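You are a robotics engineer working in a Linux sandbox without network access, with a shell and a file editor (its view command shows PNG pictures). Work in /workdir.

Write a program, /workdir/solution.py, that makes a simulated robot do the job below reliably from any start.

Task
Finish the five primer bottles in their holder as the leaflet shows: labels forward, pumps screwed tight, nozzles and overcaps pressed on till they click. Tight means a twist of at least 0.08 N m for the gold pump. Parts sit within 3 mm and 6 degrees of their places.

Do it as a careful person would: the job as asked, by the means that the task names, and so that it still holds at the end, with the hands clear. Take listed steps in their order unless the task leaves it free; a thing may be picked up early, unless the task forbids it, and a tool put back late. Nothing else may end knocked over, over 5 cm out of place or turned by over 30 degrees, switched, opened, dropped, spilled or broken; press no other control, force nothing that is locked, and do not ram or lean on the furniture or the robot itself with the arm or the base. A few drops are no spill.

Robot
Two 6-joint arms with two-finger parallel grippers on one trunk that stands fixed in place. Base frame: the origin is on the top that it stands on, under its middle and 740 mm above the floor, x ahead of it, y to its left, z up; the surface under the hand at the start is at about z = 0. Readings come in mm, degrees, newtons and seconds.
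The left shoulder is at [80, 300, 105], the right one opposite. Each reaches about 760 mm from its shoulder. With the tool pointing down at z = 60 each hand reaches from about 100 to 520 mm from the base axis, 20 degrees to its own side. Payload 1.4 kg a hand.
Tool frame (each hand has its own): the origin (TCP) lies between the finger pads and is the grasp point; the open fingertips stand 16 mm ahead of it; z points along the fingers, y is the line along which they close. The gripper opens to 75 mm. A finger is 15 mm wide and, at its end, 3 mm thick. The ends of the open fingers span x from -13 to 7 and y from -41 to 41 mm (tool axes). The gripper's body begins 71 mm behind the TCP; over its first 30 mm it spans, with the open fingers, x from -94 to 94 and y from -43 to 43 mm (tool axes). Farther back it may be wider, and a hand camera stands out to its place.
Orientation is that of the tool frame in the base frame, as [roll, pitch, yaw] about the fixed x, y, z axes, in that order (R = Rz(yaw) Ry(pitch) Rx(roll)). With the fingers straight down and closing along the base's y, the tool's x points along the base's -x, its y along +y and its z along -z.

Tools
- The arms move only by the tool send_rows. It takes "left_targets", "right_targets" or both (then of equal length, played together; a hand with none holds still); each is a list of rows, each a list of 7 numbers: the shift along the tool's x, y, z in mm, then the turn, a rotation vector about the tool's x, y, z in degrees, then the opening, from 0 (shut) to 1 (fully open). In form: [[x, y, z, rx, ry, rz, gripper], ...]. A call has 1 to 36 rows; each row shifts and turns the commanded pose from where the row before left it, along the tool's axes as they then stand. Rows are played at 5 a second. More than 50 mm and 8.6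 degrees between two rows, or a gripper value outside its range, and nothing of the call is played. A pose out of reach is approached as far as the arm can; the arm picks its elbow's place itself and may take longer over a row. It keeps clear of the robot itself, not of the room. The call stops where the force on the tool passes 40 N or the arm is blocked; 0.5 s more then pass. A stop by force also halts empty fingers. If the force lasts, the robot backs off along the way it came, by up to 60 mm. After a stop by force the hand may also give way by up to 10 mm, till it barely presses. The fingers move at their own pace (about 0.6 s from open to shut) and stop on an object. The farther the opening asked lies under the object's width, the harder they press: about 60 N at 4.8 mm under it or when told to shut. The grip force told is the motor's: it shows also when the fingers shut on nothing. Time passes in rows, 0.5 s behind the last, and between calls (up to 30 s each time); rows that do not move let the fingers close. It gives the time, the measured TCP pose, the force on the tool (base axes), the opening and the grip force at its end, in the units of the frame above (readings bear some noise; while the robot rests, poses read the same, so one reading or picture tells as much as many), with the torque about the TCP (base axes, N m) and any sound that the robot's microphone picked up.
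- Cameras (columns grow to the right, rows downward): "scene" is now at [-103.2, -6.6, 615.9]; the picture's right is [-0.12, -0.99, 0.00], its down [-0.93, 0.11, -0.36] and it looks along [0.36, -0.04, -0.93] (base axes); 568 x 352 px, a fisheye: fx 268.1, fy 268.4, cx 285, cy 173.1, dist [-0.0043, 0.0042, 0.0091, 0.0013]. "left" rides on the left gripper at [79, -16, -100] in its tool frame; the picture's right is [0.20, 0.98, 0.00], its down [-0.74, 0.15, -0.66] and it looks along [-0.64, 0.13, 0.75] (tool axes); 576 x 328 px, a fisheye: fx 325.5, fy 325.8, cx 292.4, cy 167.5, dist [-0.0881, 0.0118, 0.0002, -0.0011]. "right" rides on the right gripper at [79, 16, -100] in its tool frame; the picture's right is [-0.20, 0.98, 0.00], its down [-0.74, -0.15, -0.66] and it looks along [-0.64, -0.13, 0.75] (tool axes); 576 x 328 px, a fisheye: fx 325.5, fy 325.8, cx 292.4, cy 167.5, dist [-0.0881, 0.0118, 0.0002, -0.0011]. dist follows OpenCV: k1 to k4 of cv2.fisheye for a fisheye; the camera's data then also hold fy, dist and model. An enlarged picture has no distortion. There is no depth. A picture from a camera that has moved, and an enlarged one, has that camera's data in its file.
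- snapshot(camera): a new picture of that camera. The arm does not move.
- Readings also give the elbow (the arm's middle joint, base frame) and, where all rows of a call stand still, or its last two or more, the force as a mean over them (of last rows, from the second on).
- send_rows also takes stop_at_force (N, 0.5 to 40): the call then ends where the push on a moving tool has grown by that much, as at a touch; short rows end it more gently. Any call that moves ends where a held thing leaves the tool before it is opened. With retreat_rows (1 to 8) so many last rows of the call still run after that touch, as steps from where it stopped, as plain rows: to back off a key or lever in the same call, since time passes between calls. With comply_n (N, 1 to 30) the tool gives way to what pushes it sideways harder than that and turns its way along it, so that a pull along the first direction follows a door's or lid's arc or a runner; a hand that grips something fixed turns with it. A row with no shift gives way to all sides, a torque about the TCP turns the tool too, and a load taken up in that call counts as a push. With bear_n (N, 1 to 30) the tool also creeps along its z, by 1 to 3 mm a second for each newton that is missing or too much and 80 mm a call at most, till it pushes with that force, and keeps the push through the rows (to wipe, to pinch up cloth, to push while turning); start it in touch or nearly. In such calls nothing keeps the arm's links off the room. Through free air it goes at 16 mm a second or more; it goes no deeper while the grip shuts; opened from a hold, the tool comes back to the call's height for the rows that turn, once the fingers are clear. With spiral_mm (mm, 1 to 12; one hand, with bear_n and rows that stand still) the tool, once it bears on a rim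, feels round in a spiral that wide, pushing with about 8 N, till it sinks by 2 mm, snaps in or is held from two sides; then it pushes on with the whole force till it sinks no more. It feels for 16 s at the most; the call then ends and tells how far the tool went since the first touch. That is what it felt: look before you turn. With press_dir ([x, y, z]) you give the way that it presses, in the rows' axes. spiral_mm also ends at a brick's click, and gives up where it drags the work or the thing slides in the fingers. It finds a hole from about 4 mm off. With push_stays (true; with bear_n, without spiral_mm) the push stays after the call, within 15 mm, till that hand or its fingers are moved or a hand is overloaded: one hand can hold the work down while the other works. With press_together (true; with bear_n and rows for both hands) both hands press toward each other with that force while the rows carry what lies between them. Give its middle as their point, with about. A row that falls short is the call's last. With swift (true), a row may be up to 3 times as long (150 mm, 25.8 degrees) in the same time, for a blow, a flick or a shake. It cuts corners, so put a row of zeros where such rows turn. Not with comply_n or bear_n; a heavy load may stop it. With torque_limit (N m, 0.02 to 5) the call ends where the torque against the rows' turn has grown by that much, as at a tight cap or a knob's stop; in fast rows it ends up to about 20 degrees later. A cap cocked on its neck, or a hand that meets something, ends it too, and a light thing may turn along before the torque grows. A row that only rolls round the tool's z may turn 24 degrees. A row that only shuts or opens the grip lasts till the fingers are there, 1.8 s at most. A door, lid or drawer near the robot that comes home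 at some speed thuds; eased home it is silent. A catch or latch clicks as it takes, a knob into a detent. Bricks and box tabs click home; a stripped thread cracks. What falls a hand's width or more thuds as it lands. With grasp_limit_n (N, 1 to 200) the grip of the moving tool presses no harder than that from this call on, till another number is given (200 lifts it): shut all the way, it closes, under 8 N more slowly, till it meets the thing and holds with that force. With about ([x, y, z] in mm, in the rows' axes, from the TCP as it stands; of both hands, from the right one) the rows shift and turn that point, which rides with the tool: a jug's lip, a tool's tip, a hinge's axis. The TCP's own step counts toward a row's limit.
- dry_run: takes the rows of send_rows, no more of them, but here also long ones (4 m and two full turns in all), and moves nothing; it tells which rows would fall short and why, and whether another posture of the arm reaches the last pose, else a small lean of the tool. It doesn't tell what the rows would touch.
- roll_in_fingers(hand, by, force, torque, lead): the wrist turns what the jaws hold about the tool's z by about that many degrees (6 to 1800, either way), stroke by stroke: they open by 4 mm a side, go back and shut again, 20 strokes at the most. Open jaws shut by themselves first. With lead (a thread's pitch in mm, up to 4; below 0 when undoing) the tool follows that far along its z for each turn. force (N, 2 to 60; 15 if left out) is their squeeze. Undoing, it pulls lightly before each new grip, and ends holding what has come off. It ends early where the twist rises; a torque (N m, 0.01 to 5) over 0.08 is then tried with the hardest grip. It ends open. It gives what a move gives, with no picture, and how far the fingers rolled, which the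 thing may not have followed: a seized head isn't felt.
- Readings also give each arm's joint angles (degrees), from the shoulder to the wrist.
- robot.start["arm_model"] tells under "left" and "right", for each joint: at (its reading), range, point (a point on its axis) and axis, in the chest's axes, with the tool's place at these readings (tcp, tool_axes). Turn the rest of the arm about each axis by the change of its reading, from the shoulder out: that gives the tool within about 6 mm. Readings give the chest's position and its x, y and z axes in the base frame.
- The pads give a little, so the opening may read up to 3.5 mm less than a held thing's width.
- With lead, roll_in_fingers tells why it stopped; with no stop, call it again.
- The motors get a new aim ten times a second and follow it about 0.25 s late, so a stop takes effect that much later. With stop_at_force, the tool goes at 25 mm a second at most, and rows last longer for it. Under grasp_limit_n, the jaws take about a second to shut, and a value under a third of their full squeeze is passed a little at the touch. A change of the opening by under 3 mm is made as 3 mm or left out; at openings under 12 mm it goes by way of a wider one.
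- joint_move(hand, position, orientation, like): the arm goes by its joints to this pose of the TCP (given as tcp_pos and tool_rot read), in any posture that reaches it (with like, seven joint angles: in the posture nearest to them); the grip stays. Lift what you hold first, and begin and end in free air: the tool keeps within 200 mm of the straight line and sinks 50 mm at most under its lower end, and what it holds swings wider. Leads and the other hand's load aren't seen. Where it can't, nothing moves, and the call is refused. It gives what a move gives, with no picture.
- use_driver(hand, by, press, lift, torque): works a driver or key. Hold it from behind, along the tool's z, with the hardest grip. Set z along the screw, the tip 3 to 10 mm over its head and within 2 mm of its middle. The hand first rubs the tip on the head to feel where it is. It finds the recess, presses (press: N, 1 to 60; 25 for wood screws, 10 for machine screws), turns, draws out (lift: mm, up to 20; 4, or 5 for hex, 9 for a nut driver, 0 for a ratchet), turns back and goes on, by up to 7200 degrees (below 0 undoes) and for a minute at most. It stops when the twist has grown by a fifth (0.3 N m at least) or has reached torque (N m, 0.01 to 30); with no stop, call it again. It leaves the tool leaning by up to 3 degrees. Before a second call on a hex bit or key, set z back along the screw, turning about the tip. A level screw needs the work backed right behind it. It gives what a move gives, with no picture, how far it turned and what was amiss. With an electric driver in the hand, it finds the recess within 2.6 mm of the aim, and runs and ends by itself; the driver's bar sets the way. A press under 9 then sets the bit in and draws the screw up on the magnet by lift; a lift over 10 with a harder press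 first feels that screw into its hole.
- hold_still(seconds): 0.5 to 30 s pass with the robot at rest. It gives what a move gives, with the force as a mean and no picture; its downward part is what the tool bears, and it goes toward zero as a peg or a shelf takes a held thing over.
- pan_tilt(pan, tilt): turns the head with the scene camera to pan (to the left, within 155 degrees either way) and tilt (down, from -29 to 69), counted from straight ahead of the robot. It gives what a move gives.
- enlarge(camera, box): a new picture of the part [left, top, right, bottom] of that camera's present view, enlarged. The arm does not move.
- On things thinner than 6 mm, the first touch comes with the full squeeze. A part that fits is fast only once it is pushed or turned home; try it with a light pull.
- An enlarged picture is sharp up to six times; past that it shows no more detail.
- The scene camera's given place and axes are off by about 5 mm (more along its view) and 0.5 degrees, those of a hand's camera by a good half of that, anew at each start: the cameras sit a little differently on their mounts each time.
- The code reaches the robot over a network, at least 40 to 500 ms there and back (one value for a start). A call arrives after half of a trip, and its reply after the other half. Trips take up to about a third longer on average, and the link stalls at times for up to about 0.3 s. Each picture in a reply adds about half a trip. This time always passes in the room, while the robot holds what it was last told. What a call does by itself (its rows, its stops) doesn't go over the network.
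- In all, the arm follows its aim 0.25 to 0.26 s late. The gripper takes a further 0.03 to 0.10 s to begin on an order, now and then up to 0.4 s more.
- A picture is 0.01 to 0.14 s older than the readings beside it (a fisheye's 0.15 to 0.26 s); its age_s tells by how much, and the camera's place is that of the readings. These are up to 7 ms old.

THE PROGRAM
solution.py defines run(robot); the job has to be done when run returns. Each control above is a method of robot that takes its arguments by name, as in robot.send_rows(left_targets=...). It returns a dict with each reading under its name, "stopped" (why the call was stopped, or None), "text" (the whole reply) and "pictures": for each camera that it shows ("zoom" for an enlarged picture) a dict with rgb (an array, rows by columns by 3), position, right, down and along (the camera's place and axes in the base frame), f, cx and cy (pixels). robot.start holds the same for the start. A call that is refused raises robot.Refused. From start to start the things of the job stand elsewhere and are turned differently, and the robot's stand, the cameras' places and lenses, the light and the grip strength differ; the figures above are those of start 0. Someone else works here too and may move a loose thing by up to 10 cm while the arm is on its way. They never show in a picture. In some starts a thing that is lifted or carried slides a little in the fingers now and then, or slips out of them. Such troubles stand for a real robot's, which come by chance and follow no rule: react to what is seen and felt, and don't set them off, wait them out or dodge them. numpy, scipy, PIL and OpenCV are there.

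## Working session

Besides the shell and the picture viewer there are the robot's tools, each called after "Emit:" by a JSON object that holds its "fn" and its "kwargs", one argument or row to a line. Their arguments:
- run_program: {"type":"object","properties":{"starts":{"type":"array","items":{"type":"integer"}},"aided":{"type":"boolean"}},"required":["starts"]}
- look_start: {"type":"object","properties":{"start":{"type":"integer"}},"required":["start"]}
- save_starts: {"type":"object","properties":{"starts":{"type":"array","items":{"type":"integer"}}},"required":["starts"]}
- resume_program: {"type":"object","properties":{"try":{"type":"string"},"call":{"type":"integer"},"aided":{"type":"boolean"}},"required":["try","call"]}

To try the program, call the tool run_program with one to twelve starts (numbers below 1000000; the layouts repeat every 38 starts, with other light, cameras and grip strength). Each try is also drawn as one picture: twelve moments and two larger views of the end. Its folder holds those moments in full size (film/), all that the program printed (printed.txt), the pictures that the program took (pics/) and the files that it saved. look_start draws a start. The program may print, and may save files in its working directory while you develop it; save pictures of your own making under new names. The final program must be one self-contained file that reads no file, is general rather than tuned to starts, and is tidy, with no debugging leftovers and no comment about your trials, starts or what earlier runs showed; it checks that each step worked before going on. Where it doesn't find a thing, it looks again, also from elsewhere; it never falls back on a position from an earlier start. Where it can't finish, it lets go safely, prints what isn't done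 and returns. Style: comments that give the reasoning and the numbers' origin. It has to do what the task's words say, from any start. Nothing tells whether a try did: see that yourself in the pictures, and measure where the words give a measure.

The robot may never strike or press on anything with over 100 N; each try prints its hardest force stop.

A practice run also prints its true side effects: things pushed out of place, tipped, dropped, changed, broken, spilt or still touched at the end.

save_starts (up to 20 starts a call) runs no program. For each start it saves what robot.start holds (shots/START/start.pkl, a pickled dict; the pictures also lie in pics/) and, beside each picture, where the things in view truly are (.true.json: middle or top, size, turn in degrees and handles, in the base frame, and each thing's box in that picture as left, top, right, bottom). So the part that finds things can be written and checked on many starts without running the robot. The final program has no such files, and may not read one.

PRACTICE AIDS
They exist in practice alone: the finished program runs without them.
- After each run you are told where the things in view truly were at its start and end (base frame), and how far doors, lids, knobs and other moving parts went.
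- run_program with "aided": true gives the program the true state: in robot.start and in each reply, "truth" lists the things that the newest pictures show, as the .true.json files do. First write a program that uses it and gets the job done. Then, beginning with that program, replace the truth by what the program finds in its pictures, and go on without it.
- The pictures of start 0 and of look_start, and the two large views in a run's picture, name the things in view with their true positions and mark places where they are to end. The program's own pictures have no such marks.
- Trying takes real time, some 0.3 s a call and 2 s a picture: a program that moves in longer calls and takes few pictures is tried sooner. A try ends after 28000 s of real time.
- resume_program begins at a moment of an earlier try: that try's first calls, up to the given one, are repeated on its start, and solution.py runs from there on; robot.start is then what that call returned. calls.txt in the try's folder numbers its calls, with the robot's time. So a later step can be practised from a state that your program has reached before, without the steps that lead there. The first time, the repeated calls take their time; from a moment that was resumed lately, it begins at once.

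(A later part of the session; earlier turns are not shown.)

```bash
cd /workdir/dev/src; cat p0_head.py p1_geometry.py p3_kinematics.py
```

```text
"""Finish five primer bottles in their holder: bottles, pumps, nozzles, overcaps.

Lengths are in mm, angles in degrees, forces in N. Poses are 4 x 4 matrices in the base frame.
"""
import collections
import contextlib
import functools
import itertools

import cv2
import numpy as np
from scipy.optimize import least_squares
from scipy.spatial import ConvexHull
from scipy.spatial.transform import Rotation



def trace(*what):  # DEV
    if HOOK: HOOK[0](*what)  # DEV
HOOK = []  # DEV

# ======================================================================================
# Rigid motions
# ======================================================================================

inv = np.linalg.inv
norm = np.linalg.norm
UP = np.array([0.0, 0.0, 1.0])


def shift(x=0.0, y=0.0, z=0.0):
    T = np.eye(4)
    T[:3, 3] = x, y, z
    return T


def turn(axis, degrees):
    """Rotation about 'x', 'y' or 'z'; an array of angles gives a stack of poses."""
    a = np.radians(degrees)
    i, j = {"x": (1, 2), "y": (2, 0), "z": (0, 1)}[axis]
    T = np.tile(np.eye(4), np.shape(a) + (1, 1))
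    T[..., i, i] = T[..., j, j] = np.cos(a)
    T[..., j, i] = np.sin(a)
    T[..., i, j] = -np.sin(a)
    return T


def apply(T, points):
    return np.asarray(points, float) @ np.swapaxes(T[..., :3, :3], -1, -2) + (
        T[:3, 3] if T.ndim == 2 else T[..., None, :3, 3])


def step(twist):
    """The pose given by a shift and a rotation vector."""
    T = shift(*twist[:3])
    T[:3, :3] = Rotation.from_rotvec(twist[3:], degrees=True).as_matrix()
    return T


def twist_of(T):
    return np.r_[T[:3, 3], Rotation.from_matrix(T[:3, :3]).as_rotvec(degrees=True)]


def moved(T, twist, pivot):
    """T turned about the point pivot and then shifted, both along the base's axes."""
    return shift(*pivot) @ step(twist) @ shift(*-np.asarray(pivot)) @ T


def motion_between(A, B, pivot):
    """The twist with which moved(A, twist, pivot) is B."""
    return twist_of(shift(*-np.asarray(pivot)) @ B @ inv(A) @ shift(*pivot))


def unit(v):
    return v / norm(v, axis=-1, keepdims=True)


def heading(v):
    return np.degrees(np.arctan2(v[1], v[0]))


def angle_between(a, b):
    return np.degrees(np.arccos(np.clip(unit(a) @ unit(b), -1, 1)))


def around(point, radius):
    return point + radius * np.vstack([np.eye(3), -np.eye(3)])


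def raised(T, height):
    return shift(z=height) @ T


def aligned(T, direction, pivot):
    """T turned the shortest way about pivot till its z axis has that direction."""
    axis = np.cross(T[:3, 2], direction)
    axis *= angle_between(T[:3, 2], direction) / max(norm(axis), 1e-9)
    return moved(T, np.r_[0, 0, 0, axis], pivot)


# ======================================================================================
# Shapes: every thing is a few convex pieces, used both to find it and to keep clear of it
# ======================================================================================

class Piece:
    """A convex solid, or (solid=False) a flat mark on one, of one colour."""

    def __init__(self, corners, colour, solid=True, round_=False, traced=True):
        self.corners = np.array(corners, float)
        self.colour, self.solid, self.round, self.traced = colour, solid, round_, traced
        low, high = self.corners.min(0), self.corners.max(0)
        self.middle, self.half = (low + high) / 2, (high - low) / 2
        self.radius = norm(self.corners - self.middle, axis=1).max()
        if solid:
            coarse = self.corners[::2] if round_ else self.corners
            self.planes = np.unique(ConvexHull(coarse).equations.round(5), axis=0)

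    def raised(self, height):
        return Piece(self.corners + height * UP, self.colour, self.solid, self.round, self.traced)

    def distance(self, points):
        """Signed distance of points from the piece."""
        d = abs(points - self.middle)
        if self.round:
            d = np.stack([np.hypot(d[..., 0], d[..., 1]) - self.half[0], d[..., 2] - self.half[2]], -1)
        elif len(self.planes) <= 12:
            return (points @ self.planes[:, :3].T + self.planes[:, 3]).max(-1)
        else:
            d = d - self.half
        return norm(np.maximum(d, 0), axis=-1) + np.minimum(d.max(-1), 0)

    def entry(self, eye, rays):
        """How far along each ray from eye the piece begins; infinite where it is missed."""
        result = np.full(len(rays), np.inf)
        to_middle = self.middle - eye
        near = (rays @ to_middle) ** 2 > to_middle @ to_middle - self.radius ** 2
        if near.any():
            slope = rays[near] @ self.planes[:, :3].T + 1e-12
            t = -(self.planes[:, :3] @ eye + self.planes[:, 3]) / slope
            enter = np.where(slope < 0, t, -np.inf).max(1)
            leave = np.where(slope > 0, t, np.inf).min(1)
            result[near] = np.where((enter < leave) & (enter > 0), enter, np.inf)
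        return result


def ring(radius, z, x=0.0, y=0.0, n=40):
    a = np.arange(n) * 2 * np.pi / n
    return np.stack([x + radius * np.cos(a), y + radius * np.sin(a), np.full(n, z)], 1)


def lathe(profile, colour, x=0.0, y=0.0, **options):
    """A solid of revolution through the (radius, z) points of profile."""
    return Piece(np.vstack([ring(r, z, x, y) for r, z in profile]), colour, round_=True, **options)


def disc(radius, z, colour, x=0.0, y=0.0):
    return Piece(ring(radius, z, x, y), colour, solid=False)


def box(xs, ys, zs, colour, **options):
    flat = min(len(xs), len(ys), len(zs)) == 1
    return Piece(list(itertools.product(xs, ys, zs)), colour, solid=not flat, **options)


def rounded_square(half, corner, z):
    arc = ring(corner, z, n=16)
    signs = np.repeat([(1, 1), (-1, 1), (-1, -1), (1, -1)], 5, axis=0)
    order = np.concatenate([np.arange(4 * k, 4 * k + 5) % 16 for k in range(4)])
    return arc[order] + np.c_[signs * (half - corner), np.zeros(20)]


# The sizes below were measured in enlarged pictures. A part's frame lies in the middle of
# its lower end, with z along its axis; a bottle has the same label toward +x and -x.
COLOURS = ("green", "yellow", "orange", "pink", "purple")  # the leaflet's order, left to right
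PITCH, HOLDER_TOP, POCKET_FLOOR = 60.0, 25.35, 6.0


def bottle_shape(colour):
    body = [rounded_square(*row) for row in ((16.4, 2.8, 0), (17, 3.3, 0.8), (17, 3.3, 59.2), (16.3, 2.8, 60.3))]
    return [Piece(np.vstack(body + [ring(8, 62, n=20)]), colour),
            lathe([(8, 62), (8.7, 66), (8.7, 72.5), (7.7, 75.8)], colour),
            disc(6.7, 75.8, "dark")] + [box((x,), (-13.1, 13.1), (27.7, 50.1), "light") for x in (-17, 17)]


SHAPES = {colour: bottle_shape(colour) for colour in COLOURS}
SHAPES["pump"] = [
    lathe([(12, 52.3), (12.5, 52.8), (12.5, 68.8), (12.1, 69.2)], "gold"),  # collar
    lathe([(10.2, 69.2), (10.2, 75.3), (9.6, 75.9)], "gold"),               # the step that takes the overcap
    lathe([(2.5, 75.9), (2.5, 85.4), (1.9, 86)], "white"),                  # stem
    lathe([(1.8, 34.2), (4.6, 41.4), (4.6, 52.3)], "white"),                # pump body
    lathe([(1.8, 0), (1.8, 34.2)], "white")]                                # dip tube
SHAPES["nozzle"] = [lathe([(7.95, 0), (7.95, 13), (6.9, 14)], "white")]
SHAPES["overcap"] = [lathe([(12.7, 0), (12.7, 29.3), (12.1, 30)], "dark")]
SHAPES["holder"] = [box((-31.8, 31.8), (-151.85, 151.85), (0, HOLDER_TOP), "slate"),
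                    box((-12, 12), (-176, 176), (0, 7), "slate", traced=False)] + [
    box((-17.55, 17.55), (y - 17.55, y + 17.55), (HOLDER_TOP - 1.27,), "dark") for y in PITCH * np.arange(-2, 3)]
SHAPES["rack"] = [box((-120.1, 120.1), (-20, 20), (0, 58.1), "white"),
                  box((-144, 144), (-12, 12), (0, 7), "white", traced=False)] + [
    disc(5.74, 58.1, "dark", x=x) for x in 48.0 * np.arange(-2, 3)]


class Thing:
    """Something in the room: its kind, its pose and the pieces that it is made of."""

    def __init__(self, kind, pose, pieces=None):
        self.kind, self.pose = kind, pose
        self.pieces = SHAPES[kind] if pieces is None else pieces
        corners = np.vstack([piece.corners for piece in self.pieces])
        self.local_middle = (corners.min(0) + corners.max(0)) / 2
        self.radius = norm(corners - self.local_middle, axis=1).max()
        self.skin = np.vstack([piece.corners[::5 if piece.round else 2] for piece in self.pieces if piece.solid])

    @property
    def middle(self):
        return apply(self.pose, self.local_middle)

    @property
    def axis(self):
        return self.pose[:3, 2]

    def point(self, height):
        """The point of its axis at that height over its lower end."""
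        return apply(self.pose, (0, 0, height))

    def corners(self):
        return apply(self.pose, np.vstack([piece.corners for piece in self.pieces]))

    def distance(self, points):
        local = apply(inv(self.pose), points)
        return np.min([piece.distance(local) for piece in self.pieces if piece.solid], axis=0)

    def at(self, pose):
        """A copy of it in another pose."""
        other = object.__new__(Thing)
        other.__dict__.update(self.__dict__, pose=pose)
        return other



# ======================================================================================
# The arms: kinematics and bodies
# ======================================================================================

# Link lengths and ranges are those of robot.start["arm_model"], less its fixed third entry.
# side is +1 for the left arm and -1 for its mirror image. All functions take stacks, too.
LIMITS = np.array([[-148, 173], [-88, 118], [2, 175], [-88, 88], [2, 178], [-118, 118]], float)
UPPER_ARM, FOREARM, WRIST, TCP = 264.0, (-60.0, 0.0, 245.0), 74.0, (44.0, 0.0, 166.3)
FULL_OPENING = 75.0


def arm_base(side):
    return np.array([60.0, 300.0 * side, 0.0])


def link_poses(side, q):
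    """The frames of shoulder, upper arm, forearm, wrist, hand motor and hand; each lies on its joint."""
    q = np.moveaxis(np.asarray(q, float), -1, 0)
    shoulder = shift(*arm_base(side)) @ turn("z", -side * q[0])
    upper = shoulder @ shift(20, 0, 105) @ turn("y", q[1])
    fore = upper @ shift(z=UPPER_ARM) @ turn("y", q[2])
    wrist = fore @ shift(*FOREARM) @ turn("y", q[3])
    motor = wrist @ shift(z=WRIST) @ turn("x", -side * (q[4] - 90))
    return shoulder, upper, fore, wrist, motor, motor @ turn("z", -side * q[5])


def forward(side, q):
    return link_poses(side, q)[-1] @ shift(*TCP)


def inverse(side, T):
    """The joint angles (elbow up) for a pose of the tool; not a number where it is too far."""
    R = T[..., :3, :3]
    x, y, z = np.moveaxis(T[..., :3, 3] - R @ TCP - arm_base(side), -1, 0)
    swing = np.degrees(np.arctan2(y, x))
    M = turn("z", -swing)[..., :3, :3] @ R
    pitch = (np.arctan2(M[..., 0, 2], M[..., 2, 2]) + np.pi / 4) % (2 * np.pi) - np.pi / 4
    out, high = np.hypot(x, y) - 20 - WRIST * np.sin(pitch), z - 105 - WRIST * np.cos(pitch)
    fore = norm(FOREARM)
    cosine = (out ** 2 + high ** 2 - UPPER_ARM ** 2 - fore ** 2) / (2 * UPPER_ARM * fore)
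    bend = np.arccos(np.where(abs(cosine) <= 1, cosine, np.nan))
    lift = np.arctan2(out, high) - np.arctan2(fore * np.sin(bend), UPPER_ARM + fore * np.cos(bend))
    elbow = bend + np.arctan2(-FOREARM[0], FOREARM[2])
    sideways = np.pi / 2 + side * np.arcsin(np.clip(M[..., 1, 2], -1, 1))
    roll = -side * np.arctan2(M[..., 1, 0], M[..., 1, 1])
    return np.degrees(np.stack([-side * np.radians(swing), lift, elbow, pitch - lift - elbow, sideways, roll], -1))


def joint_room(q):
    """How many degrees the tightest joint has left; the elbow counts as straight at 25."""
    room = np.minimum(q - LIMITS[:, 0] - (0, 0, 23, 0, 10, 0), LIMITS[:, 1] - (0, 0, 0, 0, 10, 0) - q).min(-1)
    return np.nan_to_num(room, nan=-90.0)


def hand_pose(point, yaw, lean):
    """Fingers down at point, then tipped by lean toward the heading yaw; the camera is behind them."""
    T = turn("z", yaw) @ turn("y", 180 - np.asarray(lean, float))
    T[..., :3, 3] = point
    return T


def gravity_torques(side, q):
    """The links' weight on each joint, in N m; rough masses do, as the flex is fitted anyway."""
    frames = link_poses(side, q)
    masses = ((1, (0, 0, 132), 1.4), (2, (-30, 0, 122), 1.0), (3, (0, 0, 37), 0.45),
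              (4, (0, 0, 0), 0.35), (5, (9, 0, 71), 0.7))
    axes = ((2, -side), (1, 1), (1, 1), (1, 1), (0, -side), (2, -side))
    torques = np.zeros(6)
    for link, centre, mass in masses:
        for joint, (axis, sign) in enumerate(axes[:link + 1]):
            x, y, _ = apply(frames[link], centre) - frames[joint][:3, 3]
            torques[joint] += sign * 9.81e-3 * mass * (frames[joint][:2, axis] @ (-y, x))
    return torques


# A finger as measured with the hands' cameras: z, its back edge's x, and how far its inner
# and its outer face lie from the opening's edge.
FINGER = np.array([(16, -6.6, 0, 2.2), (15.2, -7.6, 0, 3.0), (-10.8, -28.4, 0.73, 7.55),
                   (-38, -53.6, 2.6, 18.4), (-60, -95, 3, 27)])
FINGER_FRONT = 6.55


def finger_pieces(opening, spare=0.0):
    """Both fingers in the tool's frame, tips first, with so much to spare all round."""
    pieces = []
    for rows, sign in itertools.product((FINGER[:3], FINGER[2:4], FINGER[3:]), (1, -1)):
        corners = [(x, sign * (opening / 2 + y), z + spare) for z, back, inner, outer in rows for x, y in (
            (FINGER_FRONT + spare, inner - spare), (FINGER_FRONT + spare, outer + spare),
            (back - spare, inner - spare), (back - spare, inner + 1 + spare))]
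        pieces.append(Piece(corners, "robot" if spare else "dark", traced=len(pieces) < 4))
    return pieces


def hand_pieces(opening):
    """The hand in the tool's frame, for telling what it hides."""
    half = max(48, opening / 2 + 32)
    return finger_pieces(opening, 0.5) + [box((-97, 8), (-half, half), (-102, -61), "robot"),
                                          box((-78, -10), (-34, 34), (-200, -100), "robot")]


CAMERA_PIECES = {side: [box((-10, 90), (-25, 25), (-132, -104), "robot"),
                        box((68, 108), (-18 * side - 20, -18 * side + 20), (-131, -91), "robot")]
                 for side in (1, -1)}
LINK_PIECES = ([lathe([(52, 0), (52, 150)], "robot", x=10)],
               [box((-48, 48), (-42, 42), (-30, 310), "robot")],
               [Piece([(x + dx, y, z) for x, z in ((-20, -30), (-60, 60), (-60, 280))
                       for dx in (-42, 42) for y in (-45, 45)], "robot")],
               [box((-42, 42), (-45, 45), (-35, 110), "robot")])


@functools.lru_cache(maxsize=64)
def hand_balls(side, opening):
    """The hand in the tool's frame as balls (x, y, z, radius), for keeping it clear of things."""
    balls = []
    for z in (14.5, 11, 6, 0, -6, -13, -21, -30, -40, -52):
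        back, thick = (np.interp(-z, -FINGER[:, 0], FINGER[:, k]) for k in (1, 3))
        for x in np.linspace(back + thick / 2, FINGER_FRONT - thick / 2, 5):
            balls += [(x, sign * (opening + thick) / 2, z, thick / 2) for sign in (1, -1)]
    half = max(48, opening / 2 + 32) - 16
    balls += [(x, y, -81, 21) for x in np.linspace(-80, -8, 5) for y in np.linspace(-half, half, 6)]
    balls += [(-44, 0, z, 34) for z in (-110, -135, -160)]
    balls += [(x, -side * x / 5, -118, 14) for x in (0, 20, 40, 60)] + [(88, -18 * side, -111, 22)]
    return np.array(balls)


LINK_BALLS = {1: np.array([(0, 0, z, 45) for z in np.linspace(110, 264, 5)]),
              2: np.array([(-60, 0, z, 42) for z in np.linspace(50, 245, 6)]),
              3: np.array([(0, 0, 37, 42), (0, 0, 74, 45)])}
```

```bash
cd /workdir/dev/src; cat p4_robot.py p5_motion.py
```

```text
# ======================================================================================
# Driving the robot
# ======================================================================================

class Trouble(Exception):
    """A step did not work out; whoever catches this looks again and tries anew."""


class NoWay(Trouble):
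    """The arm cannot get there, and has not moved."""


class Blocked(Trouble):
    """The hand has met something."""


# What an arm's readings leave out: the joints' offsets, their flex in degrees per N m, the
# gears' play, and how the camera and the arm's foot sit. Means and spreads are from fits.
OFFSET, FLEX, PLAY, MOUNT, FOOT = (slice(6 * k, 6 * k + 6) for k in range(5))
ERROR_MEAN = np.r_[[0] * 6, 0, 0.05, 0.15, 0.2, 1.0, 0, 0.1, 0.04, 0.04, 0.04, 0.04, 0.08, [0] * 12]
ERROR_SPREAD = np.r_[1.8, 1.5, 1.8, 2.2, 2.0, 3.0, 0.01, 0.07, 0.15, 0.4, 0.7, 0.1, [0.06] * 6,
                     [2.5] * 3, [0.3] * 3, 8, 5, 2.5, 0.3, 0.7, 0.01]


class Arm:
    """One arm. Poses and joint angles are the true ones unless they are called read or aim."""

    def __init__(self, rig, name):
        self.rig, self.name, self.side = rig, name, 1 if name == "left" else -1
        self.read = rig.tool_reading(name)
        self.aim, self.aim_known = self.read, False
        self.given_mount = inv(self.read) @ camera_pose(rig.lenses[name])
        self.play, self.motors = np.zeros(6), self.read_q
        self.lead = np.zeros(6)  # of the joints' aim over their readings, as last seen in free air
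        self.opening = FULL_OPENING
        self.held = self.grip = self.hold = None  # the part in the fingers, how, and its pose in the tool's frame
        self.set_errors(ERROR_MEAN)

    def set_errors(self, errors):
        self.errors = errors
        self.mount = self.given_mount @ step(errors[MOUNT])
        self.foot = moved(np.eye(4), errors[FOOT], arm_base(self.side))

    def bias(self, q):
        """True less read joint angles."""
        return self.errors[OFFSET] + self.errors[FLEX] * gravity_torques(self.side, q) - self.errors[PLAY] * self.play

    def frames(self, q):
        return [self.foot @ frame for frame in link_poses(self.side, q)]

    def forward(self, q):
        return self.foot @ forward(self.side, q)

    def inverse(self, T):
        return inverse(self.side, inv(self.foot) @ T)

    def room(self, q):
        return joint_room(q - self.errors[OFFSET])

    @property
    def read_q(self):
        return inverse(self.side, self.read)

    @property
    def q(self):
        return self.read_q + self.bias(self.read_q)

    @property
    def pose(self):
        return self.forward(self.q)

    @property
    def width(self):
        return self.rig.readings[self.name + "_gripper_width"]

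    @property
    def parked(self):
        return abs(self.read_q - PARKED).max() < 12

    def note(self, read):
        """Take a new reading of the tool's pose."""
        self.read = read
        self.motors_at(self.read_q)
        if self.held:
            self.held.pose = self.pose @ self.hold

    def motors_at(self, q):
        """Keep track of the side of its play on which each gear lies."""
        self.play = np.clip(self.play + (q - self.motors) / np.maximum(self.errors[PLAY], 0.03), -1, 1)
        self.motors = q

    def body(self, with_camera=True, q=None):
        q = self.q if q is None else q
        hand = hand_pieces(self.width) + CAMERA_PIECES[self.side] * with_camera
        return [Thing("robot", self.forward(q), hand)] + [
            Thing("robot", frame, pieces) for frame, pieces in zip(self.frames(q), LINK_PIECES)]

    def rows_to(self, aims):
        rows = []
        for aim in aims:
            rows.append([*map(float, twist_of(inv(self.aim) @ aim)), self.opening / FULL_OPENING])
            self.aim, q = aim, inverse(self.side, aim)
            self.motors_at(np.clip(self.motors, q - 0.5, q + 0.5))  # friction lets them lag so much
        return rows

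    def aims_along(self, corners):
        """Aims along straight lines in joint space, each step just within the limit of a row."""
        aims, here = [], inverse(self.side, self.aim)
        for corner in corners:
            fine = np.linspace(here, corner, 60)
            poses = forward(self.side, fine)
            steps = inv(poses[:-1]) @ poses[1:]
            sizes = np.maximum(norm(steps[:, :3, 3], axis=1) / 48,
                               np.degrees(Rotation.from_matrix(steps[:, :3, :3]).magnitude()) / 8.2)
            run = np.r_[0, np.cumsum(sizes + 1e-9)]
            at = np.interp(np.linspace(0, run[-1], int(run[-1]) + 2)[1:], run, np.linspace(0, 1, 60))
            aims += list(forward(self.side, here + at[:, None] * (corner - here)))
            here = corner
        return aims


class Rig:
    """The robot's controls, its newest readings and its cameras."""

    def __init__(self, robot):
        self.robot, self.readings = robot, robot.start
        self.lenses = robot.start["pictures"]
        self.arms = [Arm(self, "left"), Arm(self, "right")]
        self.wood = {name: wood_colour(picture) for name, picture in self.lenses.items()}
        self.head, self.head_error = camera_pose(self.lenses["scene"]), np.eye(4)
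        self.things = []  # all that is known to stand on the bench
        self.snaps = 0    # how many have been heard

    def tool_reading(self, name):
        T = shift(*self.readings[name + "_tcp_pos"])
        T[:3, :3] = Rotation.from_euler("xyz", self.readings[name + "_tool_rot"], degrees=True).as_matrix()
        return T

    def call(self, control, **arguments):
        try:
            reply = getattr(self.robot, control)(**arguments)
        except self.robot.Refused as refusal:
            for arm in self.arms:
                arm.aim, arm.aim_known = arm.read, False
            raise Trouble(f"{control} was refused: {refusal}") from None
        self.snaps += any(line.startswith("heard") and "snap" in line for line in reply["text"].splitlines())
        if "left_tcp_pos" in reply:
            self.readings = reply
            for arm in self.arms:
                arm.note(self.tool_reading(arm.name))
        return reply

    def play(self, aims, **options):
        """Send each arm through its aims. Gives the last reply; after a stop the rest is dropped."""
        count = max(len(each) for each in aims.values())
        aims = {arm: list(each) + [each[-1]] * (count - len(each)) for arm, each in aims.items()}
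        for first in range(0, count, 36):
            rows = {arm.name + "_targets": arm.rows_to(each[first:first + 36]) for arm, each in aims.items()}
            reply = self.call("send_rows", **rows, **options)
            if "out of reach" in reply["text"]:
                reply["stopped"] = "out of reach"
            if reply["stopped"] or "bear_n" in options or "comply_n" in options:
                for arm in aims:
                    arm.aim, arm.aim_known = arm.read, False
            if reply["stopped"]:
                break
        return reply

    def besides(self, *things):
        return [thing for thing in self.things if thing not in things]

    def turn_head(self, pan, tilt):
        self.call("pan_tilt", pan=pan, tilt=tilt)
        self.head = camera_pose(self.call("snapshot", camera="scene")["pictures"]["scene"])

    def look(self, arm, points):
        """An enlarged view of these points, from that arm's camera or (with None) the head's."""
        name = arm.name if arm else "scene"
        lens = self.lenses[name]
        pose = arm.pose @ arm.mount if arm else self.head @ self.head_error
        pixels = fisheye_pixels(lens, apply(inv(pose), points))
        size = np.array(lens["rgb"].shape[1::-1])
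        low, high = np.clip(pixels.min(0), 0, size), np.clip(pixels.max(0), 0, size)
        half = np.clip((high - low).max() / 2, 48, size / 2)  # 96 px is the sharpest enlargement
        middle = np.clip((low + high) / 2, half, size - half)
        corners = [int(round(v)) for v in (*(middle - half), *(middle + half))]
        picture = self.call("enlarge", camera=name, box=corners)["pictures"]["zoom"]
        if arm:
            arm.note(camera_pose(picture) @ inv(arm.given_mount))
            pose = arm.pose @ arm.mount
        else:
            pose = camera_pose(picture) @ self.head_error
        parts = [part for each in self.arms for part in each.body(with_camera=each is not arm)]
        return View(picture, pose, self.wood[name], parts)


# ======================================================================================
# Keeping clear, and getting about
# ======================================================================================

PARKED = np.array([-10, -45, 95, 45, 90, 0.0])  # drawn back and up, out of the head camera's view
OVER_PARTS = 95.0                               # no loose part stands as high as this
FAR = 45.0                                      # gaps wider than this are all the same


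def gaps(centres, radii, things):
    """For each set of balls, its least distance from things (FAR at most)."""
    least = np.full(centres.shape[:-1], FAR)
    radii = np.broadcast_to(radii, least.shape)
    low, high = centres.reshape(-1, 3).min(0), centres.reshape(-1, 3).max(0)
    for thing in things:
        reach = thing.radius + FAR
        if norm(thing.middle - np.clip(thing.middle, low, high)) < reach + radii.max():
            near = ((centres - thing.middle) ** 2).sum(-1) < (reach + radii) ** 2
            if near.any():
                least[near] = np.minimum(least[near], thing.distance(centres[near]) - radii[near])
    return least.min(-1)


def carried_points(arm):
    return apply(arm.hold, arm.held.skin) if arm.held else np.zeros((0, 3))


def clearance(arm, q, opening, carried=(), without=(), other_q=PARKED):
    """How far the arm, with the points that it carries, stays from everything at each of the joint angles q."""
    frames, balls = arm.frames(q), hand_balls(arm.side, opening)
    tool = frames[-1] @ shift(*TCP)
    hand = apply(tool, balls[:, :3])
    links = [apply(frames[k], each[:, :3]) for k, each in LINK_BALLS.items()]
    centres = np.concatenate([hand, *links, apply(tool, np.reshape(carried, (-1, 3)))], -2)
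    radii = np.concatenate([balls[:, 3], *(each[:, 3] for each in LINK_BALLS.values()), np.zeros(len(carried))])
    things = arm.rig.besides(arm.held, *without)
    robot = [part for other in arm.rig.arms if other is not arm for part in other.body(q=other_q)]
    robot += [thing for thing in things if thing.kind == "pole"]
    to_robot = [gaps(centres, radii, robot)]
    to_robot += [(LINK_PIECES[k][0].distance(apply(inv(frames[k]), hand)) - balls[:, 3]).min(-1) for k in (0, 1)]
    # The controller has the last word near the robot itself, and may refuse from 30 mm on.
    to_robot = np.interp(np.min(to_robot, axis=0), (-40, -4, 30, FAR), (-40, 0, 11, FAR))
    # The bench's height is known far better than any thing's place, so the fingertips need less of a gap.
    to_bench = ((hand[..., 2] - balls[:, 3]) * np.where(balls[:, 2] > -15, 5.0, 1.3)).min(-1)
    return np.min([gaps(centres, radii, [thing for thing in things if thing not in robot]), to_robot, to_bench], axis=0)


def lowest(arm, q, carried=()):
    """The height of the lowest point of the hand and of what it carries."""
    balls = np.vstack([hand_balls(arm.side, arm.opening), *(np.r_[point, 0] for point in carried)])
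    return (apply(arm.forward(q), balls[:, :3])[..., 2] - balls[:, 3]).min(-1)


def reachable(arm, T):
    """Joint angles for T, with the hand tipped outward as far as its wrist needs for that."""
    out = heading(T[:3, 3] - arm_base(arm.side))
    tips = turn("z", out) @ turn("y", -np.arange(0, 90, 1.0)) @ turn("z", -out)
    q = arm.inverse(shift(*T[:3, 3]) @ tips @ shift(*-T[:3, 3]) @ T)
    possible = arm.room(q) > 1
    if not possible.any():
        raise Trouble(f"the {arm.name} arm does not reach there")
    return q[possible.argmax()]


def way_up(arm, q, margin):
    """Postures straight up from q, till the hand is clear of everything or would draw nearer to something."""
    path, carried = [q], carried_points(arm)
    with contextlib.suppress(Trouble):
        for height in range(15, 151, 15):
            path.append(reachable(arm, raised(arm.forward(q), height)))
    path = np.array(path)
    gap = np.minimum(clearance(arm, path, arm.opening, carried, other_q=None), margin)
    enough = (gap == margin) & (lowest(arm, path, carried) > OVER_PARTS)
    enough[:-1] |= gap[1:] < np.maximum.accumulate(gap)[:-1] - 2.5
    enough[-1] = True
    return list(path[:enough.argmax() + 1])


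def routes(arm, goal, margin):
    """Clear ways in joint space, as lists of corners: up, across (over raised postures if need be) and down."""
    def tucked(q, share):
        return q + share * (np.r_[q[0], -15, 75, 70, 90, q[5]] - q)

    def is_clear(corners):
        if len(corners) > 2 and arm.room(np.array(corners[1:-1])).min() < 1:
            return False
        path = np.vstack([np.linspace(a, b, int(abs(b - a).max() / 2.5) + 2) for a, b in zip(corners, corners[1:])])
        run = np.r_[0, np.cumsum(norm(np.diff(arm.forward(path)[:, :3, 3], axis=0), axis=1))]

        def keeps(gap, wanted, slope):
            # Next to its ends the way may be as tight as these are, and has to open up from there.
            ends = np.minimum(gap[0] + slope * run, gap[-1] + slope * (run[-1] - run))
            return (gap >= np.minimum(wanted, ends - 2.5)).all()

        return (keeps(lowest(arm, path, carried), OVER_PARTS - 10, 0.5)
                and keeps(clearance(arm, path, arm.opening, carried, other_q=None), margin, 0.06))

    dice, carried = np.random.default_rng(0), carried_points(arm)
    up, down = way_up(arm, arm.q, margin), way_up(arm, goal, margin)[::-1]
    for attempt in range(40):
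        out, back = (up, down) if attempt < 9 or attempt % 2 else (up[:1], down[-1:])
        a, b, share = out[-1], back[0], (0.15, 0.35, 0.65, 1.0)[(attempt - 1) // 2 % 4]
        if attempt < 9:
            across = [tucked((a + b) / 2, share)] if attempt % 2 else [tucked(a, share), tucked(b, share)] * (attempt > 0)
        else:
            across = [tucked(q, dice.uniform(0.1, 1)) + dice.normal(0, (15, 10, 10, 10, 15, 15)) for q in (a, b)]
        if is_clear([a, *across, b]):
            yield [*out[1:], *across, *back]


def follow(arm, corners):
    """Go through these true joint angles, and come to rest."""
    aims = arm.aims_along([q - arm.bias(q) for q in corners])
    if arm.rig.play({arm: aims + aims[-1:]})["stopped"]:
        raise Trouble(f"the {arm.name} arm was stopped on its way")
    arm.lead = inverse(arm.side, arm.aim) - arm.read_q


def objection(arm, corners):
    """What the controller has against going through these joint angles, or None."""
    aims = arm.aims_along([q - arm.bias(q) for q in corners])
    aims = [arm.aim] + aims[::-(len(aims) // 36 + 1)][::-1]
    rows = [[*map(float, twist_of(inv(a) @ b)), arm.opening / FULL_OPENING] for a, b in zip(aims, aims[1:])]
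    text = arm.rig.call("dry_run", **{arm.name + "_targets": rows})["text"]
    return text if "fall short" in text else None


def find_aim(arm):
    """Rows count from the commanded pose, which is not told; a joint move of no length fixes it."""
    if not arm.aim_known:
        angles = Rotation.from_matrix(arm.read[:3, :3]).as_euler("xyz", degrees=True)
        arm.aim = arm.read
        with contextlib.suppress(Trouble):
            reply = arm.rig.call("joint_move", hand=arm.name, position=arm.read[:3, 3].tolist(),
                                 orientation=angles.tolist())
            arm.aim_known = not reply["stopped"]


def travel(arm, goal, margin=20.0, onward=()):
    """Go to these joint angles through free air, provided that the tool can go on through the poses onward."""
    find_aim(arm)
    for way in itertools.islice(routes(arm, goal, margin), 5):
        text = objection(arm, way + [arm.inverse(T) for T in onward])
        if text is None:
            follow(arm, way)
            return
        if "no clear posture" in text:
            break
    raise NoWay(f"there is no clear way for the {arm.name} arm")


def aims_for(arm, poses):
    """Aims for these poses of the tool, with the lead over the readings that the joints last needed.

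    So those that have no need to move stay where friction holds them.
    """
    path = arm.inverse(np.array(poses))
    if arm.room(path).min() < -1:
        raise Trouble(f"the {arm.name} arm cannot go straight there")
    return [forward(arm.side, q - arm.bias(q) + arm.lead) for q in path]


def line(start, end, stride):
    """Poses from start to end, no more than stride mm and 5 degrees apart."""
    twist = motion_between(start, end, start[:3, 3])
    count = int(max(norm(twist[:3]) / stride, norm(twist[3:]) / 5)) + 1
    return [moved(start, twist * k / count, start[:3, 3]) for k in range(1, count + 1)]


def go_through(arm, poses):
    aims = aims_for(arm, poses)
    if arm.rig.play({arm: aims + aims[-1:]})["stopped"]:
        raise Trouble(f"the {arm.name} hand was stopped")


def steer(arm, T, tolerance, point=(0, 0, 8), stride=14.0):
    """Bring the tool straight to T, till that point of it is within tolerance; height counts half.

    The joints trail their aim by some millimetres, so this is corrected after each stride.
    Friction makes a correction land about 0.5 mm off at random, so the last may take a few.
    """
    find_aim(arm)
    lag = (arm.aim - arm.read)[:3, 3]
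    for goal in line(arm.pose, T, stride) + [None] * 5:
        arm.lead = inverse(arm.side, arm.aim) - arm.read_q
        miss = motion_between(arm.pose, T, apply(arm.pose, point))
        if norm(miss[:3] * (1, 1, 0.5)) < tolerance and norm(miss[3:]) < 0.8:
            break
        if goal is None:  # a full correction tends to overshoot
            goal = moved(arm.pose, 0.85 * miss, apply(arm.pose, point))
        go_through(arm, line(arm.pose, goal, 8.0))
        trace("lag", norm((arm.aim - arm.read)[:3, 3] - lag))
        if norm((arm.aim - arm.read)[:3, 3] - lag) > 13:  # the arm gives about 1 mm to a newton
            raise Blocked(f"the {arm.name} hand has met something")
    arm.lead = inverse(arm.side, arm.aim) - arm.read_q


def relax(arm):
    """Take back whatever the arm presses with."""
    find_aim(arm)
    aims = arm.aims_along([arm.read_q + arm.lead])
    arm.rig.play({arm: aims + aims[-1:]})


def rise(arm, height):
    """Go straight up; the hand tips outward if its wrist needs that."""
    find_aim(arm)
    heights = np.linspace(0, height, int(height / 10) + 2)[1:]
    go_through(arm, [arm.forward(reachable(arm, raised(arm.pose, each))) for each in heights])


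def set_opening(arm, opening, **options):
    arm.opening = opening
    return arm.rig.play({arm: [arm.aim] * 2}, **options)


def park(arm):
    if not arm.parked:
        travel(arm, PARKED)


def take_turn(arm):
    """Only one arm works at a time; the other draws back."""
    for other in arm.rig.arms:
        if other is not arm:
            park(other)
```

```bash
cd /workdir/dev/src; cat p8_grasps.py pa_job.py
```

```text
# ======================================================================================
# Choosing how to take a part and where to put it
# ======================================================================================

class Grip:
    """One way of holding a kind of part."""

    def __init__(self, width, height, depth, squeeze):
        self.width = width      # across the place where it is held
        self.height = height    # of that place over the part's lower end
        self.depth = depth      # of that place along the tool's z; the fingertips end at 16
        self.squeeze = squeeze  # the pads' friction is about 0.7, so they pass on 1.4 times this
        self.opening = width + 11


# A part is fitted with its first grip; a pump whose collar is hemmed in can be moved by its body or tube.
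GRIPS = {colour: [Grip(34.0, 47.0, 5.0, 30.0)] for colour in COLOURS}
GRIPS["pump"] = [Grip(25.0, 61.0, 8.5, 30.0), Grip(9.2, 43.0, 11.0, 20.0),
                 Grip(3.6, 24.0, 11.0, 20.0), Grip(3.6, 8.0, 11.0, 20.0)]
GRIPS["nozzle"] = [Grip(15.9, 8.0, 10.0, 25.0)]
GRIPS["overcap"] = [Grip(25.4, 19.0, 8.0, 20.0)]
# How far each part goes straight down from where it first meets what takes it.
STROKES = {**dict.fromkeys(COLOURS, HOLDER_TOP - POCKET_FLOOR), "pump": 60.1, "nozzle": 8.2, "overcap": 22.8}
HOVER = 52.0  # so far back along the fingers, their tips are clear of any part and the camera has it in view

# With that arm and grip, take part so that it has the pose hold in the tool's frame, and bring it to
# goal: its seat at pocket or, if that is None, another place on the bench.
Move = collections.namedtuple("Move", "score arm part grip hold goal pocket")


def stands(part):
    return abs(part.axis[2]) > 0.8


def drawn_back(T, distance):
    return T @ shift(z=-distance)


def hand_gaps(arm, poses, opening, thing):
    balls = hand_balls(arm.side, opening)
    return gaps(apply(poses, balls[:, :3]), balls[:, 3], [thing])


def rate(arm, stations, opening, without=(), carried=()):
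    """How good each way of the tool is; stations holds a stack of poses for each stage of these ways.

    The score is about the least room on the way, in mm or in degrees of a joint, and 12 at the
    most. Below 0 the way won't do.
    """
    q = arm.inverse(np.array(stations))
    room = arm.room(q).min(0)
    gap = np.where(room > 2, FAR, -99.0)
    for stage in q:
        alive = gap > -3
        if alive.any():
            gap[alive] = np.minimum(gap[alive], clearance(arm, stage[alive], opening, carried, without))
    return np.minimum(np.minimum(gap - 1.5, room + 2), 9.0) + np.minimum(gap, 15) / 8 + np.minimum(room, 20) / 18 - 0.2


def rate_grasps(arm, part, grip, poses, without=()):
    """The hand comes along its fingers, and lifts straight up."""
    stations = [poses, drawn_back(poses, 20), drawn_back(poses, HOVER), raised(poses, 30)]
    return rate(arm, stations, grip.opening, [part, *without])


def grasps(arm, part, grip, without=()):
    """The arm's possible grasps of the part, as lists of (score, hold) in which the part leans alike in the fingers."""
    if part.kind in COLOURS:
        spins = np.arange(0, 360, 90)
    else:
        spins = heading(part.pose[2, :3]) + np.arange(0, 360, 12)
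    turns, leans = (each.ravel() for each in np.meshgrid(np.arange(len(spins)), np.arange(-180, 180, 7.5)))
    poses = drawn_back(part.pose @ hand_pose((0, 0, grip.height), spins[turns], leans), grip.depth)
    slant = np.degrees(np.arccos(np.clip(-poses[:, 2, 2], -1, 1)))
    bank = np.degrees(np.arcsin(np.clip(abs(poses[:, 2, 1]), 0, 1)))
    # Where the fingertips would come too near to what the part rests on, slide them up between the pads.
    tips = [(x, y * (grip.opening / 2 + 2.5), 16) for x in (FINGER_FRONT, FINGER[1, 1]) for y in (1, -1)]
    ground = part.corners()[:, 2].min()
    lack = np.maximum((2.2 if ground < 4 else ground + 3.2) - apply(poses, tips)[..., 2].min(-1), 0)
    upward = UP - poses[:, :3, 1] * poses[:, 2:3, 1]
    poses[:, :3, 3] += upward * (lack / np.maximum(upward[:, 2], 0.1))[:, None]
    chosen = np.flatnonzero((slant < 54) & (bank < 40) & (lack < 3.6) & (arm.room(arm.inverse(poses)) > 2))
    if not len(chosen):
        return []
    poses = poses[chosen]
    fits = hand_gaps(arm, poses, grip.width, part) > -1.2
    for distance in (0, 12, 24, 38):
        fits &= hand_gaps(arm, drawn_back(poses, distance), grip.opening, part) > 2.5
    chosen, poses, groups = chosen[fits], poses[fits], collections.defaultdict(list)
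    for k, pose, score in zip(chosen, poses, rate_grasps(arm, part, grip, poses, without)):
        if score > 0:
            awkward = 0.015 * slant[k] + 0.03 * bank[k] + 0.5 * GRIPS[part.kind].index(grip)
            groups[leans[k], turns[k] % 2 * (part.kind in COLOURS)].append(
                (score * (1 - awkward / 12), inv(pose) @ part.pose))
    return [sorted(group, key=lambda each: -each[0]) for group in groups.values()]


def ease(arms, part, without=()):
    """The score of the part's best grasp."""
    return max((group[0][0] for arm in arms for grip in GRIPS[part.kind]
                for group in grasps(arm, part, grip, without)), default=0.0)


def jointly(*scores):
    """A move is as good as its worst stage; the others only tell equals apart."""
    return 0.9 * min(scores) + 0.1 * np.mean(scores)


def seatings(arm, part, hold, seat, base, without=()):
    """The poses that are as good as seat for the part, and the score of bringing it there, held so."""
    goals = seat @ turn("z", np.arange(0, 360, 180 if part.kind in COLOURS else 10))
    poses, stroke, grip = goals @ inv(hold), STROKES[part.kind], GRIPS[part.kind][0]
    stations = [raised(poses, height) for height in (0, stroke / 2 + 5, stroke + 14)]
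    scores = rate(arm, stations, grip.opening, [part, *without] + [base] * (base.kind == "stack"))
    return goals, np.where(hand_gaps(arm, poses, grip.width, base) > 0.5, scores, -99)


def direct_moves(arms, part, seat, base, pocket, known, without=()):
    """All moves that bring the part to its seat in one go; known keeps what has been worked out already."""
    moves, grip = [], GRIPS[part.kind][0]
    for arm in arms:
        if (arm, part) not in known:
            known[arm, part] = grasps(arm, part, grip, without)
        for group in known[arm, part]:
            hold = group[0][1]
            key = (arm, pocket, *np.round(hold[:3, 2], 2), round(abs(hold[1, 0])) * (part.kind in COLOURS))
            if key not in known:
                known[key] = seatings(arm, part, hold, seat, base, without)[1].max()
            moves += [Move(jointly(score, known[key]), arm, part, grip, hold, seat, pocket)
                      for score, hold in group if known[key] > 0]
    return moves


def free_spots(rig, part):
    """A few roomy places on the bench that both arms reach, none of them where the part is now."""
    cells = np.array([(x, y, 12.0) for x in range(150, 451, 15) for y in range(-300, 301, 15)])
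    room = np.min([thing.distance(cells) * (0.6 if thing.kind == "holder" else 1) for thing in rig.things], axis=0)
    worth, spots = np.minimum(room, 65) - 0.07 * norm(cells[:, :2] - (230, 0), axis=1), []
    while len(spots) < 7:
        spots.append(cells[worth.argmax()])
        worth[norm(cells - spots[-1], axis=1) < 55] = -np.inf
    return np.array(spots)


def rests(arm, part, grip, hold, spots):
    """Poses in which the arm can put the part, held so, down at one of these spots: (score, pose)."""
    upright = np.degrees(np.arctan2(-hold[0, 2], -hold[2, 2]))  # the hand's lean at which it stands
    points, yaws, found = apply(hold, part.skin), np.tile(np.arange(0, 360, 20), len(spots)), []
    for tilt in (90, -90) if part.kind == "pump" else (0, 90, -90):
        wanted = (upright + tilt + 180) % 360 - 180
        # Near the bench the hand cannot lean far; a part that is let go 20 degrees short topples the rest.
        for lean in {wanted, np.clip(wanted, -35, 35)} if abs(wanted) < 58 else ():
            poses = hand_pose(np.zeros(3), yaws, np.full(len(yaws), lean))
            poses[:, :2, 3] = np.repeat(spots, 18, axis=0)[:, :2] - apply(poses @ hold, [part.local_middle])[:, 0, :2]
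            poses[:, 2, 3] = -apply(poses[0], points)[:, 2].min()
            scores = rate(arm, [poses, raised(poses, 35)], grip.opening, [part], points)
            scores *= (1 - 0.012 * abs(wanted - lean)) * (0.5 if tilt and part.kind != "pump" else 1)
            found += [(scores[k], poses[k] @ hold) for k in np.flatnonzero(scores > 0)]
    return found


def relay_moves(arms, part):
    """The best moves that put the part down at a free spot, from where it may be easier to take."""
    options = [(group, arm, grip) for arm in arms for grip in GRIPS[part.kind] for group in grasps(arm, part, grip)]
    options.sort(key=lambda option: -option[0][0][0])
    moves, spots = [], free_spots(arms[0].rig, part)
    for arm in arms:
        for group, _, grip in [option for option in options if option[1] is arm][:14]:
            for placing, pose in rests(arm, part, grip, group[0][1], spots):
                tool = pose @ inv(group[0][1])
                moves += [Move(jointly(score, placing), arm, part, grip, hold, tool @ hold, None)
                          for score, hold in group[:3]]
    return moves


def come_to_rest(part, pose):
    """The part as it will stand or lie once it is let go in that pose."""
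    axis = pose[:3, 2] * ((0, 0, 1) if abs(pose[2, 2]) > 0.8 else (1, 1, 0))
    resting = part.at(aligned(pose, axis, apply(pose, part.local_middle)))
    return resting.at(raised(resting.pose, -resting.corners()[:, 2].min()))


# ======================================================================================
# The job
# ======================================================================================

STEPS = ("bottle", "pump", "nozzle", "overcap")  # the leaflet's order: all five of each in turn
EASY, FAIR = 8.0, 4.5  # scores of moves that leave room for errors of some millimetres, and of about one


class Job:
    def __init__(self, robot):
        self.rig = Rig(robot)
        self.holder = None
        self.counts = [0] * 5     # how many parts are home at each pocket, from the left
        self.stacks = [None] * 5  # each bottle with these parts, as one thing
        self.doubtful = []        # pockets at which a part may have been left on its seat, but not home
        self.stale = True         # whether the loose parts have to be looked for
        self.setbacks = 0         # since the last part went home
        self.dice = np.random.default_rng(3)

    # ---- what is where

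    def kind_for(self, pocket):
        return STEPS[self.counts[pocket]] if self.counts[pocket] else COLOURS[pocket]

    def open_pockets(self):
        return [k for k, count in enumerate(self.counts) if count == min(self.counts)]

    def base(self, pocket):
        return self.stacks[pocket] or self.holder

    def floor(self, pocket):
        return self.holder.pose @ shift(0, PITCH * (2 - pocket), POCKET_FLOOR)

    def seat(self, pocket):
        """Where the pocket's next part is to be let go."""
        return raised(self.floor(pocket), {**SEATS, "pump": PUMP_LOOSE}.get(self.kind_for(pocket), 0.0))

    def loose(self, *kinds):
        """The loose parts of these kinds (or of all), from the left."""
        parts = [thing for thing in self.rig.things if thing.kind in (kinds or KINDS)]
        return sorted(parts, key=lambda part: -part.middle[1])

    def record(self, pocket, part):
        """The part is home, and from now on one with its bottle."""
        self.counts[pocket] += 1
        stack = Thing("stack", self.floor(pocket), stack_pieces(COLOURS[pocket], self.counts[pocket]))
        self.rig.things = self.rig.besides(part, self.stacks[pocket]) + [stack]
        self.stacks[pocket], self.doubtful, self.setbacks = stack, [], 0

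    def prepare(self):
        """Find the fixed things, and calibrate both arms and all cameras on them."""
        rig = self.rig
        rig.play({arm: arm.aims_along([PARKED]) for arm in rig.arms})
        rig.turn_head(0, 58)
        view = rig.look(None, slab((200, 400), (-430, 530), (0,)).corners)
        self.holder = holder = find_holder([view])
        holder.pose = Fit([view], holder, [], (10, 10, 0.01, 0.01, 0.01, 3), reach=8).pose
        rack = Thing("rack", holder.pose @ shift(60, -240))
        rig.things = [holder, rack, Thing("pole", np.eye(4)), *(Thing("foot", shift(*arm_base(side))) for side in (1, -1)),
                      *(Thing("other", holder.pose, pieces) for pieces in FITTINGS)]
        calibration = Calibration(rig, [holder, rack])
        for pan in (30, 0, -30):
            rig.turn_head(pan, 58)
            calibration.sight(None, rig.look(None, np.vstack([holder.corners(), rack.corners()])))
        rig.things.append(find_leaflet([view], holder))
        for arm in rig.arms:
            calibration.run(arm)
            park(arm)

    def take_stock(self):
        """Forget where the loose parts were, and find them afresh."""
        former = self.loose()
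        self.rig.things = self.rig.besides(*former)
        wanted = collections.Counter(kind for pocket, colour in enumerate(COLOURS)
                                     for kind in (colour, *STEPS[1:])[self.counts[pocket]:])
        survey(self.rig, self.holder, wanted, former)
        self.stale = False
        trace("stock", self)

    # ---- choosing the next move

    @contextlib.contextmanager
    def holder_filled(self):
        """For planning: as if all bottles stood in the holder."""
        things, stacks = self.rig.things, self.stacks
        self.stacks = [stack or Thing("stack", self.floor(k), SHAPES[COLOURS[k]]) for k, stack in enumerate(stacks)]
        self.rig.things = self.rig.besides(*stacks) + self.stacks
        try:
            yield
        finally:
            self.rig.things, self.stacks = things, stacks

    def direct(self, part, pocket, known, without=()):
        return direct_moves(self.rig.arms, part, self.seat(pocket), self.base(pocket), pocket, known, without)

    def relays(self, part, pockets=()):
        """Moves that put the part elsewhere, judged also by how well it can be fitted at pockets from there."""
        moves, verdicts, known = [], {}, {}
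        for move in sorted(relay_moves(self.rig.arms, part), key=lambda move: -move.score):
            resting = come_to_rest(part, move.goal)
            way = resting.pose[:2, 0 if stands(resting) else 2] * (part.kind in COLOURS or not stands(resting))
            key = (*np.round(resting.middle / 30), *np.round(way * 2), round(resting.axis[2]))
            if key not in verdicts and len(verdicts) < 40 and sum(score > EASY for score in verdicts.values()) < 5:
                onward = [each.score for pocket in pockets for each in self.direct(resting, pocket, known, [part])]
                verdicts[key] = max(onward, default=0.0) if pockets else ease(self.rig.arms, resting, [part])
            moves.append(move._replace(score=jointly(move.score, max(verdicts.get(key, 0.0), 0.5))))
        return moves

    def in_the_way(self):
        """Parts that lie on the holder, or so near to it that its bottles would hem them in."""
        for part in self.loose():
            gap = self.holder.pieces[0].distance(apply(inv(self.holder.pose), part.corners() * (1, 1, 0) + 5 * UP)).min()
            if gap < -2:
                yield part
            elif gap < 80 and part.kind not in COLOURS and min(self.counts) == 0:
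                with self.holder_filled():
                    later = ease(self.rig.arms, part)
                if later < FAIR and ease(self.rig.arms, part) > later + 1:
                    yield part

    def hindrances(self, part):
        """The loose parts without which this one would be easier to take."""
        near = sorted(self.loose(), key=lambda other: other.distance(apply(part.pose, part.skin)).min())
        near, before = [other for other in near if other is not part][:5], ease(self.rig.arms, part)
        for count in range(1, len(near) + 1):
            if before < FAIR and ease(self.rig.arms, part, near[:count]) > before + 2:
                return near[:count][::-1]
        return []

    def ways_to_free(self, part, moves):
        """Lists of moves: the fair ones among these, those that make room round the part, and the rest."""
        yield [move for move in moves if move.score >= FAIR]
        for other in self.hindrances(part):
            yield self.relays(other)
        yield [move for move in moves if move.score < FAIR]

    def options(self):
        """Lists of possible moves, those that are preferred first."""
        for part in self.in_the_way():
            yield from self.ways_to_free(part, self.relays(part))
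        pockets, known, moves = self.open_pockets(), {}, collections.defaultdict(list)
        # Parts from the left go to pockets on the left, so that mostly one arm reaches both.
        pairs = sorted((abs(rank - order) * (part.kind not in COLOURS), order, rank, part, pocket)
                       for order, pocket in enumerate(pockets)
                       for rank, part in enumerate(self.loose(self.kind_for(pocket))))
        for *_, part, pocket in pairs:
            direct = self.direct(part, pocket, known)
            yield [move for move in direct if move.score >= EASY]
            moves[part] += [move for move in direct if move.score < EASY]
        for part in moves:  # a second grasp has its risks, too
            relays = self.relays(part, [pocket for *_, other, pocket in pairs if other is part][:2])
            moves[part] += [move._replace(score=0.75 * move.score) for move in relays]
            yield [move for move in moves[part] if move.score >= FAIR]
        for part in moves:
            yield from self.ways_to_free(part, [move for move in moves[part] if move.score < FAIR])

    def approach(self, moves):
        """The best of these moves that can be made, or None. After setbacks, others get their turn."""
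        return approach(sorted(moves, key=lambda move: -move.score + 0.5 * move.arm.parked
                               + 0.3 * self.setbacks * self.dice.normal()))

    # ---- doing it

    def find_on_seat(self, pocket):
        """Look from a few sides whether the pocket's next part sits on its seat. Gives a move that grasps it, or None."""
        part, base = Thing(self.kind_for(pocket), self.seat(pocket)), self.base(pocket)
        self.rig.things = [thing for thing in self.rig.things if thing.kind not in KINDS or not overlap(thing, part)] + [part]
        grip = GRIPS[part.kind][0]
        moves = [Move(score, arm, part, grip, hold, part.pose, pocket) for arm in self.rig.arms
                 for group in grasps(arm, part, grip) for score, hold in group if abs(hold[0, 2]) < 0.45]
        for _ in range(3):
            move = self.approach(moves)
            if move is None:
                break
            with contextlib.suppress(Trouble):
                part.pose, error = measure_seated(move.arm, part, base)
                return move._replace(goal=error @ move.goal)
            moves = [other for other in moves if angle_between(other.hold[1, :3], move.hold[1, :3]) > 50]
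        self.rig.things.remove(part)
        return None

    def finish(self, move):
        """See to it that a part that sits on its seat is home."""
        arm, part, base = move.arm, move.part, self.base(move.pocket)
        self.doubtful = [move.pocket]
        if part.kind in COLOURS:
            seen, error = measure_seated(arm, part.at(move.goal), base)
            off = twist_of(inv(error @ move.goal) @ seen)
            trace("seated", off)
            if norm(off[:3]) > 3 or norm(off[3:]) > 5:
                self.doubtful = []
                raise Trouble(f"the {part.kind} bottle does not sit in its pocket")
        elif part.kind == "pump":
            Screwing(self.rig, base, part).run()
        else:
            grasp(move)
            if not press(arm, move.goal @ inv(arm.hold)):
                raise Trouble(f"the {part.kind} did not snap on")
        self.record(move.pocket, part)

    def step(self):
        """Get one part home, or at least nearer to that."""
        trace("step", self)
        while self.doubtful:
            move = self.find_on_seat(self.doubtful.pop())
            if move:
                return self.finish(move)
        if self.stale:
            self.take_stock()
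        move = next(filter(None, map(self.approach, self.options())), None)
        if move is None:
            self.doubtful = self.open_pockets()
            raise Trouble(f"no {STEPS[min(self.counts)]} can be taken")
        trace("move", self, move, move.pocket)
        pick(move)
        if move.pocket is None:
            return put_down(move.arm, [move.goal])
        base = self.base(move.pocket)
        seat = carry_over(move.arm, base, move.goal)
        self.doubtful = [move.pocket]
        if move.part.kind in ("nozzle", "overcap"):
            press_on(move.arm, base, seat)
            return self.record(move.pocket, move.part)
        insert(move.arm, base, seat)
        self.finish(move._replace(goal=seat))

    def free_hands(self):
        """Put down what a hand still holds, and draw both arms back."""
        for arm in self.rig.arms:
            if not arm.parked:
                relax(arm)
                if arm.held and holds(arm, arm.grip):
                    self.doubtful = []
                    rise(arm, max(OVER_PARTS - arm.held.corners()[:, 2].min(), 5))
                    put_down(arm)
                else:
                    let_go(arm, 30)
                park(arm)

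    def run(self):
        self.prepare()
        self.work()

    def work(self):
        for _ in range(80):
            if min(self.counts) == len(STEPS) or self.setbacks > 4:
                break
            try:
                if self.stale:
                    self.free_hands()
                self.step()
            except Trouble as trouble:
                print(f"Trying again: {trouble}.")
                trace("trouble", self, trouble)
                self.setbacks += 1
                self.stale = True
        with contextlib.suppress(Trouble):
            self.free_hands()
        print(self.counts)


def run(robot):
    Job(robot).run()
```

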